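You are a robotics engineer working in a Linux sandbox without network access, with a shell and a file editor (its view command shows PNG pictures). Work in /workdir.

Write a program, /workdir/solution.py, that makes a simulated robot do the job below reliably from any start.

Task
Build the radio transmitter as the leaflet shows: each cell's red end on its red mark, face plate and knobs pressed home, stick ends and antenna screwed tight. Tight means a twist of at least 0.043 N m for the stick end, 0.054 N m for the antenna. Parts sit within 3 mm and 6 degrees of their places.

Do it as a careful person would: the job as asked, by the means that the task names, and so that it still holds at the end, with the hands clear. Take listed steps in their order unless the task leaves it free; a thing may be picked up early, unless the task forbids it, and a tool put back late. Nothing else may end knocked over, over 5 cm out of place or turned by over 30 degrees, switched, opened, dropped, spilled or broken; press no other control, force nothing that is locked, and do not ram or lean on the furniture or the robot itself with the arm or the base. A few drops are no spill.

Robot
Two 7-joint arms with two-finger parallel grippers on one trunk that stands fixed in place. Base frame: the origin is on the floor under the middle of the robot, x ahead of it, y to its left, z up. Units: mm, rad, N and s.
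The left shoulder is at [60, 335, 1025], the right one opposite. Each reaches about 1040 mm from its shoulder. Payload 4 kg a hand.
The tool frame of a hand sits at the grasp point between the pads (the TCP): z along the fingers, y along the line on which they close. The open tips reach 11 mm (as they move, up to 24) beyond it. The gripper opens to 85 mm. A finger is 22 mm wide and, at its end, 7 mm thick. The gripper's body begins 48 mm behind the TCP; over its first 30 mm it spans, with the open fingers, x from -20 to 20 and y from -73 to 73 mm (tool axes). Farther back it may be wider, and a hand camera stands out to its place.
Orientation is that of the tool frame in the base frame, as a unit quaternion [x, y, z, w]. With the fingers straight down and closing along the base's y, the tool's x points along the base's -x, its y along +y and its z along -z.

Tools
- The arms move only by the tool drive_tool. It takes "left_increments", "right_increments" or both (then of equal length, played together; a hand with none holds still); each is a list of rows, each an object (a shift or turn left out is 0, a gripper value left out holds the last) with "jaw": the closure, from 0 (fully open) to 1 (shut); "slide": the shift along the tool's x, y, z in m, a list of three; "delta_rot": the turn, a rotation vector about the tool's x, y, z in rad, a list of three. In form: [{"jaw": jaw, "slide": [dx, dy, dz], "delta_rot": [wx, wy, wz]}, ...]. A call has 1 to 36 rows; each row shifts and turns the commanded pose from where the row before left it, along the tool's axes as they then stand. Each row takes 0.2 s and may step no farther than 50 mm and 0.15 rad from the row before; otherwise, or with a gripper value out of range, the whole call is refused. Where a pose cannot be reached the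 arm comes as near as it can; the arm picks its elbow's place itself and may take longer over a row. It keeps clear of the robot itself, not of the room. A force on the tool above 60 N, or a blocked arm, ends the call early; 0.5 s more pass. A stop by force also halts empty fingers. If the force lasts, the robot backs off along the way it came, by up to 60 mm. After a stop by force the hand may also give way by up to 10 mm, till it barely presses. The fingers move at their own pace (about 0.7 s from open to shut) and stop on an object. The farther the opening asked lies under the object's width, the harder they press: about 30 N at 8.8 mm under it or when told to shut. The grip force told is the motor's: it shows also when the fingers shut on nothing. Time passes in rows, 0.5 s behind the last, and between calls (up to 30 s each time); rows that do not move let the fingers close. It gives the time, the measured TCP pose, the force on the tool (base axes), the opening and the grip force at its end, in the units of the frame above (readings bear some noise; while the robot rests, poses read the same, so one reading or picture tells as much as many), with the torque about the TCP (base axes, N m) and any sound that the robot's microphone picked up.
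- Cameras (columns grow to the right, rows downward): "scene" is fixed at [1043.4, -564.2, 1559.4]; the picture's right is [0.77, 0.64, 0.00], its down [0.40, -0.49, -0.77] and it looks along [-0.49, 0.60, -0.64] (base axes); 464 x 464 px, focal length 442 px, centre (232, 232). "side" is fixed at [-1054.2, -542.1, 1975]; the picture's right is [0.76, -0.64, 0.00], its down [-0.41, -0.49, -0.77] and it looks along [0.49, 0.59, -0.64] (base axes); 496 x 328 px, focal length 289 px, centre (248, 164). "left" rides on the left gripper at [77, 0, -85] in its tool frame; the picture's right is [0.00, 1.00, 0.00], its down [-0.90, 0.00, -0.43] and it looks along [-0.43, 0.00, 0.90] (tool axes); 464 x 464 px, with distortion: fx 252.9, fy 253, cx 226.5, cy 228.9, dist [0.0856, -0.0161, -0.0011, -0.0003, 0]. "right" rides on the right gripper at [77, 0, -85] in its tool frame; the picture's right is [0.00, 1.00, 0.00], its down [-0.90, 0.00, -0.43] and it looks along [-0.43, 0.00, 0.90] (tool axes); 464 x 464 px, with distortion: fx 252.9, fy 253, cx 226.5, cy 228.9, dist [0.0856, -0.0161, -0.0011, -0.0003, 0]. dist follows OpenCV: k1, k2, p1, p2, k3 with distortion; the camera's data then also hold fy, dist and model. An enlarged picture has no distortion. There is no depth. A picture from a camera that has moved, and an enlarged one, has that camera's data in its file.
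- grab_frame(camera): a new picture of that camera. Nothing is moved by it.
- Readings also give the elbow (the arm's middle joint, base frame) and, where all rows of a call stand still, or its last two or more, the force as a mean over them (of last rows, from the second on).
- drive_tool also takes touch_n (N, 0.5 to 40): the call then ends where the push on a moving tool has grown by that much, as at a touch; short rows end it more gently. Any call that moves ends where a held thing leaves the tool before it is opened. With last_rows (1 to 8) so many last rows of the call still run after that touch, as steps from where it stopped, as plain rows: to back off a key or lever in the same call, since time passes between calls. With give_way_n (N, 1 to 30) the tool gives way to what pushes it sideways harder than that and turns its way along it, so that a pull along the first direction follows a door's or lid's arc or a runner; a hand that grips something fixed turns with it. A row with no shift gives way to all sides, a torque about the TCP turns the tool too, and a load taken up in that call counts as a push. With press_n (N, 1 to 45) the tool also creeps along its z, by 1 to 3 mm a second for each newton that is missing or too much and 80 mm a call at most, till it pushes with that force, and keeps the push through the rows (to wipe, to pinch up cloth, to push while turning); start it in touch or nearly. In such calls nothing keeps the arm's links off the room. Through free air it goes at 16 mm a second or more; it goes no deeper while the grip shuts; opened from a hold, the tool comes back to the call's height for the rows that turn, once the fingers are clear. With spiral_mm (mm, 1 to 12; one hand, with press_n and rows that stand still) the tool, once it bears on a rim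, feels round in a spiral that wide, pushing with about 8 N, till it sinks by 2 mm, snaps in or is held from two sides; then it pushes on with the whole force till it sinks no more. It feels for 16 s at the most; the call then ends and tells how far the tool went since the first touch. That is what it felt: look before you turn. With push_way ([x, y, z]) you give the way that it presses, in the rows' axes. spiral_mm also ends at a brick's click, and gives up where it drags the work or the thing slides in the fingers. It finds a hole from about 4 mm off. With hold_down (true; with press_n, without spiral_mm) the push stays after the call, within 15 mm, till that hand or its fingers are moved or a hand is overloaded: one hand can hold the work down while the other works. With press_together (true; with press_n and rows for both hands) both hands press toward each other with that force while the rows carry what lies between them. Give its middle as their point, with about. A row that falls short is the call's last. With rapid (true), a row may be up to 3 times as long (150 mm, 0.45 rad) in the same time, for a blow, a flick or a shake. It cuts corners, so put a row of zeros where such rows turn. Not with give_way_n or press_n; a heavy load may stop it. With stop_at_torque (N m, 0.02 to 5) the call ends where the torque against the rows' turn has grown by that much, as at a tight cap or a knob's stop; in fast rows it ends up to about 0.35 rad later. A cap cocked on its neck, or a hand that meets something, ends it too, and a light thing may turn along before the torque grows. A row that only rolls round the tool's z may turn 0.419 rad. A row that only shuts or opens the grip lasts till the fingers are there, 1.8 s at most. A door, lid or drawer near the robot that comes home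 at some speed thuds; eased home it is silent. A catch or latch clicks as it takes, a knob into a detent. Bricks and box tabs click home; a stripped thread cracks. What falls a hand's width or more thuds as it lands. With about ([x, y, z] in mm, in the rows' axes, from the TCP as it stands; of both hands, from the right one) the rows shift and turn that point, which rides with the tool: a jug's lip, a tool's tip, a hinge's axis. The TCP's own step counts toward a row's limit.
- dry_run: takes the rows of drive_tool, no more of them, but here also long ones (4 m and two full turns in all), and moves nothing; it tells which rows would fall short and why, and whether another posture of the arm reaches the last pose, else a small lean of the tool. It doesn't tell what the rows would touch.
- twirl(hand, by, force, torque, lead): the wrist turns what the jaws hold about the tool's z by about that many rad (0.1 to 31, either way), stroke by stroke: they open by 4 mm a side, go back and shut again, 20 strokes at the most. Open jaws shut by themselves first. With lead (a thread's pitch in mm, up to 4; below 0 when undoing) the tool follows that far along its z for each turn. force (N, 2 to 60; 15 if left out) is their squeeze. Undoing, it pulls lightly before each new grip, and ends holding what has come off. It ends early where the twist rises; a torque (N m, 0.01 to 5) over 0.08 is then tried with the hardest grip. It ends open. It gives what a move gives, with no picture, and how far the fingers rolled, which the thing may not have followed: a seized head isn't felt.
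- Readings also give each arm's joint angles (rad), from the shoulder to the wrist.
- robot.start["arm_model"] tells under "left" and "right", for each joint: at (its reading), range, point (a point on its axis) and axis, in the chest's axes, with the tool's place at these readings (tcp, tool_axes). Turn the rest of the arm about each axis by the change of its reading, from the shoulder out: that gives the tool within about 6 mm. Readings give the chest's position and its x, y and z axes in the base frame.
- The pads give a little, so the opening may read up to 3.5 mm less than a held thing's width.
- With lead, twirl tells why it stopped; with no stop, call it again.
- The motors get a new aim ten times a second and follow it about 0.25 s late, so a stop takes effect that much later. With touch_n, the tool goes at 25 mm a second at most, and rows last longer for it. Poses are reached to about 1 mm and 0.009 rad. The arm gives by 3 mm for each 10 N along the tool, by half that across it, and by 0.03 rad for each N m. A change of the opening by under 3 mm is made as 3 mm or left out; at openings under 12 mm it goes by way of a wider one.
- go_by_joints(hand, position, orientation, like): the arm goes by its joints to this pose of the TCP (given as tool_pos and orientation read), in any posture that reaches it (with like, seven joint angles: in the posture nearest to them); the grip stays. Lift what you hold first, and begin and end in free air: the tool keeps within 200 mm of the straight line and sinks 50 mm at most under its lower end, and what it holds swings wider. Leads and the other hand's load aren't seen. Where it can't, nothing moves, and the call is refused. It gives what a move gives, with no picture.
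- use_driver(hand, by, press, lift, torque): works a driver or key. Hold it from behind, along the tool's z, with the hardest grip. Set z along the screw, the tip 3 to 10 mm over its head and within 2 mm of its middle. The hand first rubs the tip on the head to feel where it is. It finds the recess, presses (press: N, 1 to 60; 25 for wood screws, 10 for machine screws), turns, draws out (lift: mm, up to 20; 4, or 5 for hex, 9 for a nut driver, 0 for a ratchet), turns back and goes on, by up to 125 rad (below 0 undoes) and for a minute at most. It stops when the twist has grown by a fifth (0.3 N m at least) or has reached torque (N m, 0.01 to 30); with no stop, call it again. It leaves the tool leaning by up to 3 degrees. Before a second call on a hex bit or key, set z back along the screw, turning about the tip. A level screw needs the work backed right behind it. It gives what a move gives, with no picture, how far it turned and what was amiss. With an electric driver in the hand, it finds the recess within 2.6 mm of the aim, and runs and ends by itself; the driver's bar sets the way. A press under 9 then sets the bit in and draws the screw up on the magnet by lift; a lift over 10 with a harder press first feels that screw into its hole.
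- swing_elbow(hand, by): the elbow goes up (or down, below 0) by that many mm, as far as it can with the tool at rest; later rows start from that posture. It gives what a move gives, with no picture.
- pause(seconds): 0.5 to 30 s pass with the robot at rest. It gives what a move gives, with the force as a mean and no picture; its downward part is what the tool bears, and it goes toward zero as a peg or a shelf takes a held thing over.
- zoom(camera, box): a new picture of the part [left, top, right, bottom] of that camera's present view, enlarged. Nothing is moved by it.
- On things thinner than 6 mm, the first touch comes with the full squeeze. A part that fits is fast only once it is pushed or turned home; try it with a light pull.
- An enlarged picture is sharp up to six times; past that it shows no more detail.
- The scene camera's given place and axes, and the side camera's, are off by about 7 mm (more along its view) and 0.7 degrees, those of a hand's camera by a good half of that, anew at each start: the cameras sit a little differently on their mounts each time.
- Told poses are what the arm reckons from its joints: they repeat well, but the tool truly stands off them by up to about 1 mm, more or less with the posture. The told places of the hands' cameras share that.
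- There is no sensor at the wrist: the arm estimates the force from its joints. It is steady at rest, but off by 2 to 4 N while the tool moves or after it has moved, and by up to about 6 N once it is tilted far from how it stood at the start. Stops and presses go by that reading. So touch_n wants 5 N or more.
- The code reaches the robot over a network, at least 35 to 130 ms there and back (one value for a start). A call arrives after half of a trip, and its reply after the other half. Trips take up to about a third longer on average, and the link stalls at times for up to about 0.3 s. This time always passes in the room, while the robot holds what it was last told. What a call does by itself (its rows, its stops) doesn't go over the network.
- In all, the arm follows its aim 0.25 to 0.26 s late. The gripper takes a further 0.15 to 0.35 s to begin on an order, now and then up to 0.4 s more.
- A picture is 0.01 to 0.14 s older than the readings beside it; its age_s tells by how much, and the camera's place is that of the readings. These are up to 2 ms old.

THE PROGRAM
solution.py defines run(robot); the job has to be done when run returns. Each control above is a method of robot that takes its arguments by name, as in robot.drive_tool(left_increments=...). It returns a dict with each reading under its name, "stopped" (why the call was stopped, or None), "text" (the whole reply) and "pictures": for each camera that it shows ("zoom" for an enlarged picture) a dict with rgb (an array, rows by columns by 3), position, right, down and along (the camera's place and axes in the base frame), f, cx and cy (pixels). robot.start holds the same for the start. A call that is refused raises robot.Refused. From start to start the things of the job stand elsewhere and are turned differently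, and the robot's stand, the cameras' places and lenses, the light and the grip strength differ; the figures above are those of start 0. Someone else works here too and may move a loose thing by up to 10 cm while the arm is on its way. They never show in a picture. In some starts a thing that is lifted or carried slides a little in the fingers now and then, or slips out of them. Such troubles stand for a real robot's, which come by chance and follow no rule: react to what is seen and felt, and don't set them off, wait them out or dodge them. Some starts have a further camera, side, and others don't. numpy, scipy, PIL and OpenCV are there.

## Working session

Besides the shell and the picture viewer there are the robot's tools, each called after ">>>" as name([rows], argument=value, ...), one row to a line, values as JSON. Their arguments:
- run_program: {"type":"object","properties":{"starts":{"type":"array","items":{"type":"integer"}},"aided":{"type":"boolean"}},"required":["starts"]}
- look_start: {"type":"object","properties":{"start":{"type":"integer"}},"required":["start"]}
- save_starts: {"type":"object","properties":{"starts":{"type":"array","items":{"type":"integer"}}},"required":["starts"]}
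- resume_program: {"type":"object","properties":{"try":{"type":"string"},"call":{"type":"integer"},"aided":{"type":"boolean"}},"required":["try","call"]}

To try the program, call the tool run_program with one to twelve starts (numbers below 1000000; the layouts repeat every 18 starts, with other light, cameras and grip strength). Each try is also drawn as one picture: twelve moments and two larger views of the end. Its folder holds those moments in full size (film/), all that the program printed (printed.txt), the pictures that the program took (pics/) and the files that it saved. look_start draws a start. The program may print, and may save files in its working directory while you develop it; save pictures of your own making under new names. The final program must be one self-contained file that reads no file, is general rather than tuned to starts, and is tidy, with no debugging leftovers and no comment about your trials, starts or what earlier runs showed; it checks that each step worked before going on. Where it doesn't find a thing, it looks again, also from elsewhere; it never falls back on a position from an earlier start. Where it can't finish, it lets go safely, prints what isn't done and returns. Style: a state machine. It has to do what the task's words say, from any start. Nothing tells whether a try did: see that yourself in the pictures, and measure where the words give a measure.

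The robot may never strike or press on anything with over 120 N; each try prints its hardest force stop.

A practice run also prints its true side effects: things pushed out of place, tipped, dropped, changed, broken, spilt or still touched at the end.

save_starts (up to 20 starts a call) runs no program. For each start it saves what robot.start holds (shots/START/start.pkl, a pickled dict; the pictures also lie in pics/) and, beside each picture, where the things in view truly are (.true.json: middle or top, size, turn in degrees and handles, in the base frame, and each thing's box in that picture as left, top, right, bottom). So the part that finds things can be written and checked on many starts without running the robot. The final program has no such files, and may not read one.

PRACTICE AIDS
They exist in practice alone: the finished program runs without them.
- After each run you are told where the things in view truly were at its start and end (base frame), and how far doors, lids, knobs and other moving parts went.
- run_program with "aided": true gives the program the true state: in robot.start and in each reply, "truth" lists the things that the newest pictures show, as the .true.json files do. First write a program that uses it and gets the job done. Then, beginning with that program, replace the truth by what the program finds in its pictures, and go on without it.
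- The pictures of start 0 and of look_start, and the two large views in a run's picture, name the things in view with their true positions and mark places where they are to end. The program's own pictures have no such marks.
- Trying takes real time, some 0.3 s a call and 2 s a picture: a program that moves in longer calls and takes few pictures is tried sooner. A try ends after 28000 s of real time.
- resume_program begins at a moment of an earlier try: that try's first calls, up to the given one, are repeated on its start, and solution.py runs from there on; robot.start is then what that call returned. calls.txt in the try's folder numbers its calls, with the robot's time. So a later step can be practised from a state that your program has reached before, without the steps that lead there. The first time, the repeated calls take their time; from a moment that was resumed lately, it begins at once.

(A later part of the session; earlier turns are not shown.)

View /workdir/v/a.png

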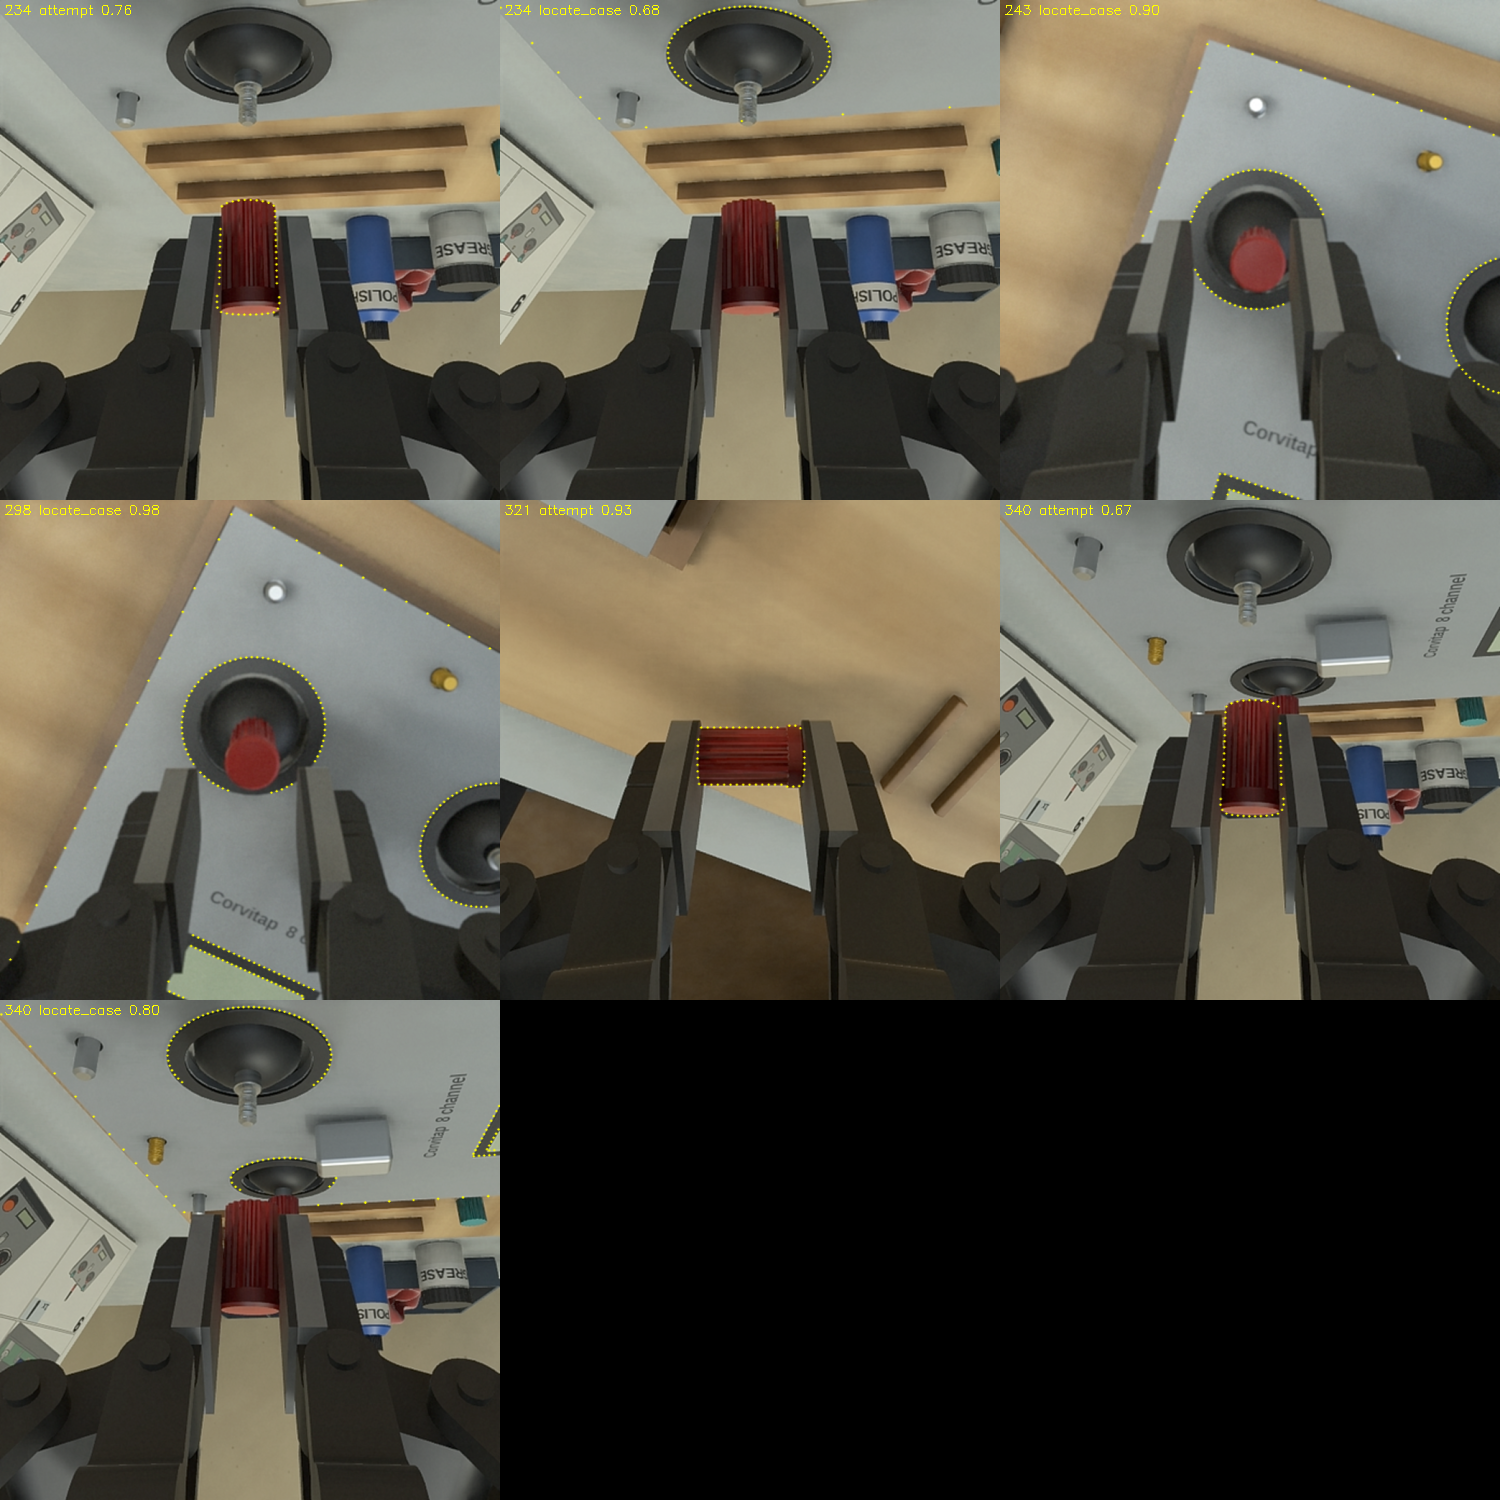

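```bash
cd /workdir && cut -c1-170 runs/021_start0/log.txt | awk '/^==/{print; next} /touch|press|^[0-9]|EXC|JUMP/{p=1} /^==/{p=0} p' | grep -v "n[0-9]* \[6[56].* 8[01][0-9]\.[0-9 ]*\] e\[[ -]*0.*a0.*w0.0  $" | head -70
```

```text
    .r JUMP [ 450.  -380.1 1000.3]
    .r n9 [ 660.  -136.   890.9] e[ 0.  -1.   0.9] a0.1 F[-0.4  2.3  0. ] w85.1  
    .r n1 [ 659.6 -135.3  890.3] e[-0.4  0.1 -0.1] a0.1 F[-0.1  1.9 -1. ] w0.0  
== none
    .r n11 [ 659.8 -134.5  808.9] e[-0.2  0.5 -1.1] a0.2 F[0.9 1.9 0.2] w0.0  
    .r n1 [ 660.  -134.9  809.2] e[-0.   0.1 -0.8] a0.1 F[1.  2.  0.3] w0.0  
    .r n1 [ 660.  -135.1  810.5] e[ 0.  -0.1  0.5] a0.6 F[0.2 0.8 0.2] w0.0  
    .r n1 [ 660.1 -135.1  809.3] e[ 0.1 -0.1 -0.7] a0.5 F[-0.8  0.9 -0.6] w0.0  
    .r n15 [ 660.2 -135.1  778.5] e[ 0.2 -0.1 13.5] a0.1 F[-0.2  1.3  0.3] w0.0 touch=6 stopped in row 13 (right hand): the force on the tool changed by as mu
    .r n5 [ 660.2 -135.1  778.4] e[ 0.   0.  -0.1] a0.5 F[-9.2 -2.7 23.1] w0.0 press=22 
22.7 [ 660.2 -135.1  778.4] [-9.2, -2.7, 23.1]
    .r n1 [ 660.1 -135.   778.4] e[-0.1  0.1 -1. ] a0.3 F[-8.4 -1.7 21.8] w0.0  
    .r n1 [ 661.1 -135.4  794.8] e[  0.9  -0.3 -14.2] a0.3 F[0.4 0.8 0.1] w0.0  
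== twice
    .r n2 [ 659.3 -134.7  809.9] e[-0.7  0.3 -0.1] a0.2 F[-0.1  1.1 -1.7] w0.0  
    .r n1 [ 659.6 -134.6  809.9] e[-0.4  0.4 -0.1] a0.2 F[ 0.5  1.2 -1.8] w0.0  
    .r n1 [ 660.4 -135.6  810.1] e[ 0.4 -0.6  0.1] a0.2 F[ 0.3  1.5 -2.2] w0.0  
    .r n1 [ 659.7 -134.6  810.1] e[-0.3  0.4  0.1] a0.3 F[-0.3  1.  -0.5] w0.0  
    .r n1 [ 659.7 -134.5  810. ] e[-0.3  0.5 -0. ] a0.3 F[-0.3  1.  -0.4] w0.0  
    .r n16 [ 659.6 -135.6  778.6] e[-0.4 -0.6 13.6] a0.4 F[-1.6  1.8  0.3] w0.0 touch=6 stopped in row 14 (right hand): the force on the tool changed by as mu
    .r n5 [ 659.6 -135.5  778.5] e[-0.   0.1 -0.1] a0.2 F[-8.2 -1.1 16.4] w0.0 press=16 
    .r n5 [ 659.6 -135.5  778.5] e[ 0. -0.  0.] a0.2 F[-10.6  -2.2  22.5] w0.0 press=22 
35.3 [ 659.6 -135.5  778.5] [-10.6, -2.2, 22.5]
    .r n1 [ 659.7 -135.5  778.5] e[ 0.1  0.  -1. ] a0.1 F[-9.3 -2.3 19.7] w0.0  
    .r n1 [ 659.9 -135.9  794.7] e[  0.3  -0.4 -14.4] a0.2 F[ 0.   1.4 -0.9] w0.0  
== joints
    .r n2 [ 659.8 -134.9  810.5] e[-0.2  0.1  0.5] a0.1 F[ 0.7  1.5 -0.5] w0.0  
    .r n1 [ 659.8 -134.8  810. ] e[-0.2  0.2  0. ] a0.2 F[ 0.7  1.5 -0.4] w0.0  
    .r n1 [ 659.8 -134.8  810.1] e[-0.2  0.2  0.1] a0.2 F[ 0.7  1.5 -0.4] w0.0  
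    .r n16 [ 659.  -134.1  778.6] e[-1.   0.9 13.6] a0.6 F[-0.1  2.2  0.6] w0.0 touch=6 stopped in row 14 (right hand): the force on the tool changed by as mu
    .r n5 [ 659.3 -134.1  778.5] e[ 0.3  0.  -0.1] a0.3 F[-8.9 -1.8 22.7] w0.0 press=22 
    .r JUMP [ 659.6 -134.3  778.7]
45.7 [ 659.6 -134.3  778.7] [0.3, 2.4, 0.5]
    .r n1 [ 659.5 -134.5  779.4] e[ 0.2 -0.4 -0.1] a0.4 F[0.7 1.7 0.1] w0.0  
    .r n1 [ 659.  -134.5  809.1] e[-0.4 -0.2 -0.4] a0.2 F[-0.2  2.5 -0.2] w0.0  
== elbow
    .r n1 [ 660.  -134.6  810.6] e[-0.   0.4  0.6] a0.1 F[-1.2  1.9  0.3] w0.0  
    .r n1 [ 660.  -134.6  810.5] e[0.  0.4 0.5] a0.1 F[-1.2  1.9  0.4] w0.0  
    .r n1 [ 660.  -134.6  810.5] e[0.  0.4 0.5] a0.1 F[-1.2  1.9  0.4] w0.0  
    .r n16 [ 659.8 -134.5  778.5] e[-0.2  0.5 13.5] a0.3 F[ 0.   1.  -0.3] w0.0 touch=6 stopped in row 14 (right hand): the force on the tool changed by as mu
    .r n5 [ 660.4 -134.8  778.6] e[ 0.6 -0.3  0.1] a0.5 F[-8.4 -1.8 23.1] w0.0 press=22 
55.4 [ 660.4 -134.8  778.6] [-8.3, -1.8, 23.2]
    .r n1 [ 660.4 -134.8  778.6] e[ 0. -0. -1.] a0.0 F[-7.8 -1.5 21.6] w0.0  
    .r n1 [ 660.5 -135.5  794. ] e[  0.1  -0.7 -15.2] a0.5 F[-0.6  1.9  2.1] w0.0  
== pause
    .r n3 [ 659.7 -134.4  809.8] e[-0.3  0.6 -0.2] a0.2 F[-1.6  1.2 -1.4] w0.0  
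    .r n1 [ 659.8 -134.3  810. ] e[-0.2  0.7  0. ] a0.2 F[-1.6  1.3 -1.5] w0.0  
    .r n1 [ 659.7 -134.3  809.9] e[-0.3  0.7 -0.1] a0.2 F[-1.6  1.2 -1.5] w0.0  
    .r n1 [ 660.5 -135.2  810. ] e[ 0.5 -0.2  0. ] a0.3 F[ 0.4  1.1 -0.5] w0.0  
    .r n1 [ 660.4 -135.2  810. ] e[ 0.4 -0.2  0. ] a0.3 F[ 0.4  1.1 -0.5] w0.0  
    .r n16 [ 659.  -134.9  778.9] e[-1.   0.1 13.9] a0.2 F[-0.3  2.3  0.9] w0.0 touch=6 stopped in row 14 (right hand): the force on the tool changed by as mu
    .r n5 [ 659.1 -134.8  778.7] e[ 0.1  0.1 -0.2] a0.3 F[-8.6 -1.1 22. ] w0.0 press=22 
67.5 [ 659.1 -134.8  778.7] [-8.6, -1.2, 22.0]
    .r n1 [ 659.3 -134.8  778.7] e[ 0.2 -0.  -1. ] a0.1 F[-8.1 -1.5 19.9] w0.0  
    .r n1 [ 658.8 -135.   794.6] e[ -0.4  -0.2 -14.7] a0.3 F[-0.2  1.1  0.4] w0.0  
== touchrow
    .r n2 [ 660.6 -135.5  810.5] e[ 0.6 -0.5  0.5] a0.2 F[-0.6  1.8 -0.7] w0.0  
    .r n1 [ 660.5 -135.2  810.2] e[ 0.5 -0.2  0.2] a0.1 F[-0.7  1.7 -0.5] w0.0  
    .r n1 [ 660.5 -135.2  810.2] e[ 0.5 -0.2  0.2] a0.1 F[-0.6  1.8 -0.5] w0.0  
    .r n1 [ 660.3 -135.1  810.1] e[ 0.3 -0.1  0.1] a0.6 F[ 0.4  1.3 -1.3] w0.0  
    .r n1 [ 660.2 -135.   810.1] e[ 0.2 -0.   0.1] a0.2 F[ 0.3  1.6 -0.7] w0.0  
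    .r n16 [ 659.2 -134.5  778.8] e[-0.8  0.5 13.8] a0.2 F[-1.3  0.5  1. ] w0.0 touch=6 stopped in row 14 (right hand): the force on the tool changed by as mu
    .r n5 [ 659.5 -134.4  778.6] e[ 0.3  0.1 -0.2] a0.2 F[-9.  -2.8 21.9] w0.0 press=22 
    .r n1 [ 659.5 -134.4  778.6] e[0. 0. 0.] a0.0 F[-8.9 -2.8 21.9] w0.0 touch=5 
79.0 [ 659.5 -134.4  778.6] [-8.9, -2.8, 21.9]
    .r n1 [ 659.5 -134.4  778.6] e[ 0.  0. -1.] a0.0 F[-8.  -1.3 19.7] w0.0  
    .r n1 [ 659.2 -135.   794.5] e[ -0.3  -0.6 -14.7] a0.1 F[-1.   1.6 -0.9] w0.0  
```

```bash
cd /workdir; ls; wc -l src/*; cat dev/build.sh; cat dev/limit.py; cat src/a_base.py src/b_view.py
```

```text
__pycache__
dev
pics
runs
shots
solution.py
src
src_v1
start0
v
  114 src/a_base.py
  255 src/b_view.py
  162 src/c_product.py
  212 src/d_arm.py
  187 src/e_bench.py
  203 src/f_plan.py
  194 src/g_crew.py
  440 src/h_job.py
 1767 total
#!/bin/sh
cd /workdir; if [ "$1" = final ]; then cat src/*.py > solution.py; else cat src/*.py dev/wrap.py $1 > solution.py; fi; python -m py_compile solution.py && wc -l solution.py
_rec=Job.recover
def recover(s):
    Dev.n=getattr(Dev,'n',0)+1
    if Dev.n>6: raise SystemError('dev limit')
    return _rec(s)
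Job.recover=recover
"""Builds the radio transmitter with a two-armed robot.

Lengths are in mm. A pose is a 4x4 matrix. The frame of a part has its origin in the middle of the
face that is lowest once it is fitted (a cell: its minus end), with z pointing into the part.
"""
from dataclasses import dataclass
from enum import Enum, auto
from functools import cache
from itertools import product

import cv2
import numpy as np
from numpy.linalg import inv, norm
from scipy.ndimage import gaussian_filter1d, map_coordinates
from scipy.spatial.transform import Rotation

X, Y, Z = np.eye(3)


class Setback(Exception):
    """A step did not go as planned and has to be taken up again."""


# ---------------------------------------------------------------- geometry

def frame(rotation, position):
    pose = np.eye(4)
    pose[:3, :3], pose[:3, 3] = rotation, position
    return pose


def shift(*offset):
    return frame(np.eye(3), np.ravel(offset))


def spin(axis, degrees):
    return frame(cv2.Rodrigues(np.radians(degrees) * np.asarray(axis, float))[0], 0)


def nudge(vector):
    """The pose of a shift (mm) followed by a rotation vector (degrees)."""
    return frame(spin(vector[3:], 1)[:3, :3], vector[:3])


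def about(point, motion):
    return shift(point) @ motion @ shift(-np.asarray(point, float))


def moved(pose, points):
    return points @ np.swapaxes(pose[..., :3, :3], -1, -2) + pose[..., None, :3, 3]


def at(pose, point):
    return pose[..., :3, :3] @ np.asarray(point, float) + pose[..., :3, 3]


def unit(vector):
    return vector / np.maximum(norm(vector, axis=-1, keepdims=True), 1e-9)


def turn_of(pose):
    return Rotation.from_matrix(pose[:3, :3]).as_rotvec()


def angle_between(a, b):
    return np.degrees(np.arccos(np.clip((unit(a) * unit(b)).sum(-1), -1, 1)))


def swing(a, b):
    """The shortest rotation that takes the direction a to b."""
    axis = np.cross(a, b)
    return spin(unit(axis if norm(axis) > 1e-6 else np.cross(a, [0.6, 0.8, 0.01])), angle_between(a, b))


def blend(a, b, share):
    step = inv(a) @ b
    return a @ nudge(share * np.r_[step[:3, 3], np.degrees(turn_of(step))])


def line(a, b, stride=40.0, turn=0.13):
    """Poses from a (left out) to b, at most a stride and a turn (rad) apart."""
    step = inv(a) @ b
    count = int(np.ceil(max(norm(step[:3, 3]) / stride, norm(turn_of(step)) / turn, 1)))
    return [blend(a, b, (i + 1) / count) for i in range(count)]


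def wrapped(angle):
    return (angle + np.pi) % (2 * np.pi) - np.pi


def block(x, y, z, spacing):
    """Points on the skin of a box that is given by its three ranges."""
    axes = [np.linspace(low, high, int(np.ceil(abs(high - low) / spacing)) + 1) for low, high in (x, y, z)]
    points = np.array(list(product(*axes)))
    return points[np.isclose(points[:, :, None], [x, y, z]).any((1, 2))]


def corners(x, y, z):
    return np.array(list(product(x, y, z)), float)


def oblong(half_x, half_y, z, centre=(0, 0)):
    return np.c_[centre + np.array([[1, 1], [-1, 1], [-1, -1], [1, -1]]) * [half_x, half_y], np.full(4, z)]


def ring(radius, z, count=24, centre=(0, 0)):
    angles = np.arange(count) * 2 * np.pi / count
    return np.c_[centre[0] + radius * np.cos(angles), centre[1] + radius * np.sin(angles), np.full(count, z)]


def lathe(*profile, centre=(0, 0)):
    return np.vstack([ring(radius, z, 36, centre) for radius, z in profile])


# ---------------------------------------------------------------- pictures

PIXELS = 464
VIEW_SLACK = 0.35  # how far the told places of two pictures may disagree
WOOD = np.array([1.265, 1.0, 0.72])
# weights of red, green and blue; an edge of the shade 'either' may rise or fall
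SHADES = {'pale': (0, 0, 1), 'cool': (-1, 0.75, 0), 'dark': (-1, 0, 0), 'either': (0.6, 0.4, 0)}
# hue and its tolerance (degrees), least saturation
COLOURS = {'red': (-2, 17, 0.36), 'orange': (17, 8, 0.5), 'yellow': (47, 13, 0.6), 'green': (125, 40, 0.25),
           'teal': (183, 32, 0.2), 'blue': (227, 25, 0.33)}


def camera_pose(picture):
    u, _, vt = np.linalg.svd(np.c_[picture['right'], picture['down'], picture['along']])
    return frame(u @ vt, picture['position'])


def ramp(values, middle, half):
    return np.clip(0.5 + (values - middle) / (2 * half), 0, 1)


class View:
    """A picture of a hand's camera."""

    def __init__(self, arm, picture):
        self.arm, self.width = arm, arm.width
        self.tool = camera_pose(picture) @ inv(arm.told_mount)
        self.rgb = picture['rgb'].astype(np.float32)
        self.f, self.centre = picture['f'], np.array([picture['cx'], picture['cy']]) - 0.5
        self.maps, self.hands = {}, {}

    @property
    def camera(self):
        return self.tool @ self.arm.mount

    def pixels(self, local):
        return self.f * local[..., :2] / np.maximum(local[..., 2:], 1) + self.centre

    def project(self, points):
        return self.pixels(moved(inv(self.camera), points))

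    def ground(self, pixel, height):
        """The point at this height that the pixel shows."""
        ray, eye = self.camera[:3, :3] @ np.r_[(pixel - self.centre) / self.f, 1], self.camera[:3, 3]
        return eye + ray * (height - eye[2]) / ray[2]

    def map(self, name):
        """How much each pixel looks like this: a shade, a colour, or black."""
        if name not in self.maps:
            rgb = cv2.GaussianBlur(self.rgb, (0, 0), 0.7) * self.arm.balance
            if name in SHADES:
                self.maps[name] = rgb @ np.float32(SHADES[name])
            elif name == 'black':
                self.maps[name] = ramp(-rgb.max(2), -0.5, 0.15)
            else:
                hue, saturation, value = cv2.split(cv2.cvtColor(rgb.astype(np.float32), cv2.COLOR_RGB2HSV))
                middle, spread, least = COLOURS[name]
                self.maps[name] = ramp(value, 0.2, 0.08) * ramp(saturation, least, 0.12) \
                    * ramp(-abs((hue - middle + 180) % 360 - 180), -spread, 0.4 * spread)
        return self.maps[name]

    def read(self, image, pixels):
        return map_coordinates(image, [pixels[..., 1], pixels[..., 0]], order=1, cval=np.nan)

    def colours(self, points):
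        return np.stack([self.read(self.rgb[..., i], self.project(points)) for i in range(3)], -1)

    def stencil(self, solids, margin=0):
        """The pixels that these convex solids (in the camera's frame) cover."""
        mask = np.zeros((PIXELS, PIXELS), np.uint8)
        for solid in solids:
            hull = cv2.convexHull(np.clip(self.pixels(solid) * 8, -3e4, 3e4).astype(np.int32))
            cv2.fillConvexPoly(mask, hull, 1, shift=3)
        return cv2.dilate(mask, np.ones((2 * margin + 1,) * 2, np.uint8)).astype(np.float32)

    def hand(self, held=False):
        """The pixels that the hand hides; of a held thing, the fingers' inner faces hide nothing."""
        if held not in self.hands:
            tip, half = tip_length(self.width) - 3.5, self.width / 2
            solids = [corners((10 if held else -11, 11), (half, half + 7), (tip - 35, tip)),
                      corners((-8, 8), (half + 7, half + 13), (tip - 40, tip - 8)),
                      corners((-18, 18), (half + 1, half + 16), (-70, tip - 44))]
            solids += [solid * [1, -1, 1] for solid in solids] + [corners((-36, 36), (-45, 45), (-95, -64))]
            self.hands[held] = self.stencil([moved(inv(self.arm.mount), solid) for solid in solids], 2)
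        return self.hands[held]

    def shows(self, local, held=False):
        """Whether these points (in the camera's frame) are in the picture and not behind the hand."""
        return self.read(self.hand(held), self.pixels(local)) < 0.5

    def edges(self, name, pixels, normals, reach):
        """Where the map drops most along each normal, and whether that is a clear edge."""
        steps = np.arange(-int(reach) - 4, int(reach) + 5)
        across = pixels[:, None] + steps[:, None] * normals[:, None]
        profiles = [self.read(self.map(look), across) for look in (('either', 'pale') if name == 'either' else (name,))]
        drops = np.nan_to_num(-gaussian_filter1d(profiles, 1.0, axis=2, order=1))
        drops = norm(drops, axis=0) if name == 'either' else drops[0]
        peaks = (drops[:, 1:-1] >= drops[:, :-2]) & (drops[:, 1:-1] >= drops[:, 2:]) & (abs(steps[1:-1]) <= reach)
        scores = peaks * drops[:, 1:-1] * np.exp(-(steps[1:-1] / reach) ** 2)
        best, rows = scores.argmax(1) + 1, np.arange(len(pixels))
        before, peak, after = (drops[rows, best + i] for i in (-1, 0, 1))
        offsets = steps[best] + 0.5 * (before - after) / np.minimum(before - 2 * peak + after, -1e-6)
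        clear = (scores.max(1) > 0) & (peak > (0.015 if name in SHADES else 0.06))
        return pixels + offsets[:, None] * normals, clear


# ---------------------------------------------------------------- fitting models to pictures

@dataclass
class Outline:
    """A convex solid, or a flat patch that faces one way, and the map that is high inside of it."""
    points: np.ndarray
    look: str
    facing: np.ndarray = None
    keep: object = lambda points: np.ones(len(points), bool)
    rough: float = 0.2


def stations(loop, count):
    """Evenly spaced places along a closed loop: the side that each lies on, and how far along it."""
    arc = np.r_[0, np.cumsum(norm(np.roll(loop, -1, 0) - loop, axis=1))]
    places = np.interp((np.arange(count) + 0.5) * arc[-1] / count, arc, np.arange(len(arc)))
    return places.astype(int), places[:, None] % 1


def trace(view, outlines, to_camera, shows):
    """Points along the outlines where the view shows them, with their outward normals in the picture.

    A solid hides the outlines that are listed before it, and the solids of its own look.
    """
    eye, traces = inv(to_camera)[:3, 3], []
    masks = [None if o.facing is not None or len(outlines) == 1 else view.stencil([moved(to_camera, o.points)], 1)
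             for o in outlines]
    for i, outline in enumerate(outlines):
        if outline.facing is not None and unit(eye - outline.points.mean(0)) @ outline.facing < 0.3:
            continue
        pixels = view.pixels(moved(to_camera, outline.points))
        order = cv2.convexHull(pixels.astype(np.float32), returnPoints=False)[:, 0]
        sides, shares = stations(pixels[order], int(np.clip(np.ptp(pixels, axis=0).sum() / 3, 16, 80)))
        first, second = order[sides], np.roll(order, -1)[sides]
        points = outline.points[first] * (1 - shares) + outline.points[second] * shares
        normals = unit(pixels[second] - pixels[first]) @ [[0, -1], [1, 0]]
        pixels = view.pixels(moved(to_camera, points))
        shown = shows(view, moved(to_camera, points)) & outline.keep(points)
        for j, mask in enumerate(masks):
            if mask is not None and j != i and (j > i or (outlines[j].look == outline.look and masks[i] is not None)):
                shown &= view.read(mask, pixels) < 0.5
        if shown.any():
            traces.append((outline, points[shown], pixels[shown], normals[shown]))
    return traces


def align(sights, spread, reaches):
    """Finds the parameters that lay the outlines on the pictures' edges.

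    A sight is a view, its outlines, a function from the parameters to their pose before the camera,
    and a test of what is in sight. The parameters are expected within their spread of zero.
    Gives the parameters, and the share of the outlines that lies on an edge.
    """
    x, spread = np.zeros(len(spread)), np.maximum(spread, 1e-4)
    for reach in reaches:
        found = []
        for view, outlines, place, shows in sights:
            traces = trace(view, outlines, place(x), shows)
            if not traces:
                continue
            points, normals = (np.vstack([t[i] for t in traces]) for i in (1, 3))
            scale = view.f / max(moved(place(x), points)[:, 2].mean(), 30)
            edges = [(*view.edges(outline.look, pixels, ways, max(reach * scale, 2)),
                      np.full(len(pixels), max(outline.rough, 0.4 / scale))) for outline, _, pixels, ways in traces]
            found.append((view, place, points, normals / scale, *map(np.concatenate, zip(*edges))))
        if sum(len(f[2]) for f in found) < 12:
            return x, 0.0

        def misses(y):
            return np.concatenate([((view.pixels(moved(place(y), points)) - edges) * normals).sum(1)
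                                   for view, place, points, normals, edges, _, _ in found])

        clear, noise = (np.concatenate([f[i] for f in found]) for i in (5, 6))
        miss = misses(x)
        slopes = np.stack([(misses(x + 0.01 * e) - miss) / 0.01 for e in np.eye(len(x))], 1)
        step = np.zeros(len(x))
        for _ in range(5):
            weights = 0.25 * clear / noise ** 2 / (1 + ((miss + slopes @ step) / np.maximum(reach / 4, noise)) ** 2)
            step = -np.linalg.solve(slopes.T * weights @ slopes + np.diag(spread ** -2.0),
                                    slopes.T * weights @ miss + x / spread ** 2)
        x = x + step
    return x, np.mean(clear & (abs(miss + slopes @ step) < 2.5 * noise))


def fit(views, outlines, pose, spread, reaches=(3, 2, 1, 0.7), axes=np.eye(4), shows=View.shows):
    """The pose near the given one that the views show, and how well it fits (0 to 1).

    The spread is that of the shifts along and the turns (degrees) about the axes, at the model's middle.
    """
    pivot = frame(axes[:3, :3], at(pose, np.vstack([o.points for o in outlines]).mean(0)))
    rest = inv(pivot) @ pose

    def placer(i, base):
        return lambda x: shift(*x[6 + 2 * i:8 + 2 * i], 0) @ base @ nudge(x[:6]) @ rest

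    sights = [(view, outlines, placer(i, inv(view.camera) @ pivot), shows) for i, view in enumerate(views)]
    x, support = align(sights, [*spread] + [VIEW_SLACK * (len(views) > 1)] * 2 * len(views), reaches)
    return pivot @ nudge(x[:6]) @ rest, support


def agreement(view, patches, to_camera, blur):
    """For many poses of flat patches before the camera: how well each follows the picture's edges."""
    scores = np.zeros(len(to_camera))
    blur = max(blur * view.f / np.median(to_camera[:, 2, 3]), 1)
    for patch in patches:
        slope = np.dstack(np.gradient(cv2.GaussianBlur(view.map(patch.look), (0, 0), blur))[::-1]) * blur
        slope = np.pad(slope / (norm(slope, axis=2, keepdims=True) + 0.03), ((1, 1), (1, 1), (0, 0)))
        sides, shares = stations(patch.points, 16)
        alongs = (np.roll(patch.points, -1, 0) - patch.points)[sides]
        points = patch.points[sides] + shares * alongs
        for point, along in zip(points[patch.keep(points)], alongs[patch.keep(points)]):
            here, ahead = view.pixels(at(to_camera, point)), view.pixels(at(to_camera, point + unit(along)))
            column, row = np.clip(here + 1.5, 0, PIXELS + 1).astype(int).T
            score = (slope[row, column] * (unit(ahead - here) @ [[0, -1], [1, 0]])).sum(1)
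            scores += abs(score) if patch.look == 'either' else score
    return scores


def scatter(pose, xs, ys, zs, turns):
    """The pose, shifted along the base's axes and turned about the vertical in every combination."""
    poses = np.repeat([about(pose[:3, 3], spin(Z, turn)) @ pose for turn in turns], len(xs) * len(ys) * len(zs), 0)
    poses[:, :3, 3] += np.tile(corners(xs, ys, zs), (len(turns), 1))
    return poses


def search(view, patches, base):
    """Where in the whole view pale and dark patches stand, level and on this height: a score and a pose."""
    def band(image):
        return cv2.GaussianBlur(image, (0, 0), 1) - cv2.GaussianBlur(image, (0, 0), 3)

    height = patches[0].points[0, 2]
    ticks = np.arange(-400, 401, 2.0)
    ground = view.ground(view.centre, base + height) + np.dstack(np.meshgrid(ticks, ticks, 0))
    pixels = view.project(ground)
    image = np.tanh(band(np.nan_to_num(view.read(view.map('pale'), pixels), nan=0.6)) / 0.04)
    image = np.float32(image * (view.read(view.hand(), pixels) < 0.5))
    best = (-np.inf, None)
    for yaw in range(0, 360, 4):
        template = np.full((121, 121), patches[0].look == 'dark', np.float32)
        for patch in patches:
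            cells = (moved(spin(Z, yaw), patch.points)[:, :2] / 2 + 60) * 8
            cv2.fillConvexPoly(template, cells.astype(np.int32), float(patch.look == 'pale'), shift=3)
        template = band(template)
        _, score, _, (column, row) = cv2.minMaxLoc(cv2.matchTemplate(image, template / abs(template).sum(), cv2.TM_CCORR))
        if score > best[0]:
            best = (score, shift(ground[row + 60, column + 60] - height * Z) @ spin(Z, yaw))
    return best
```

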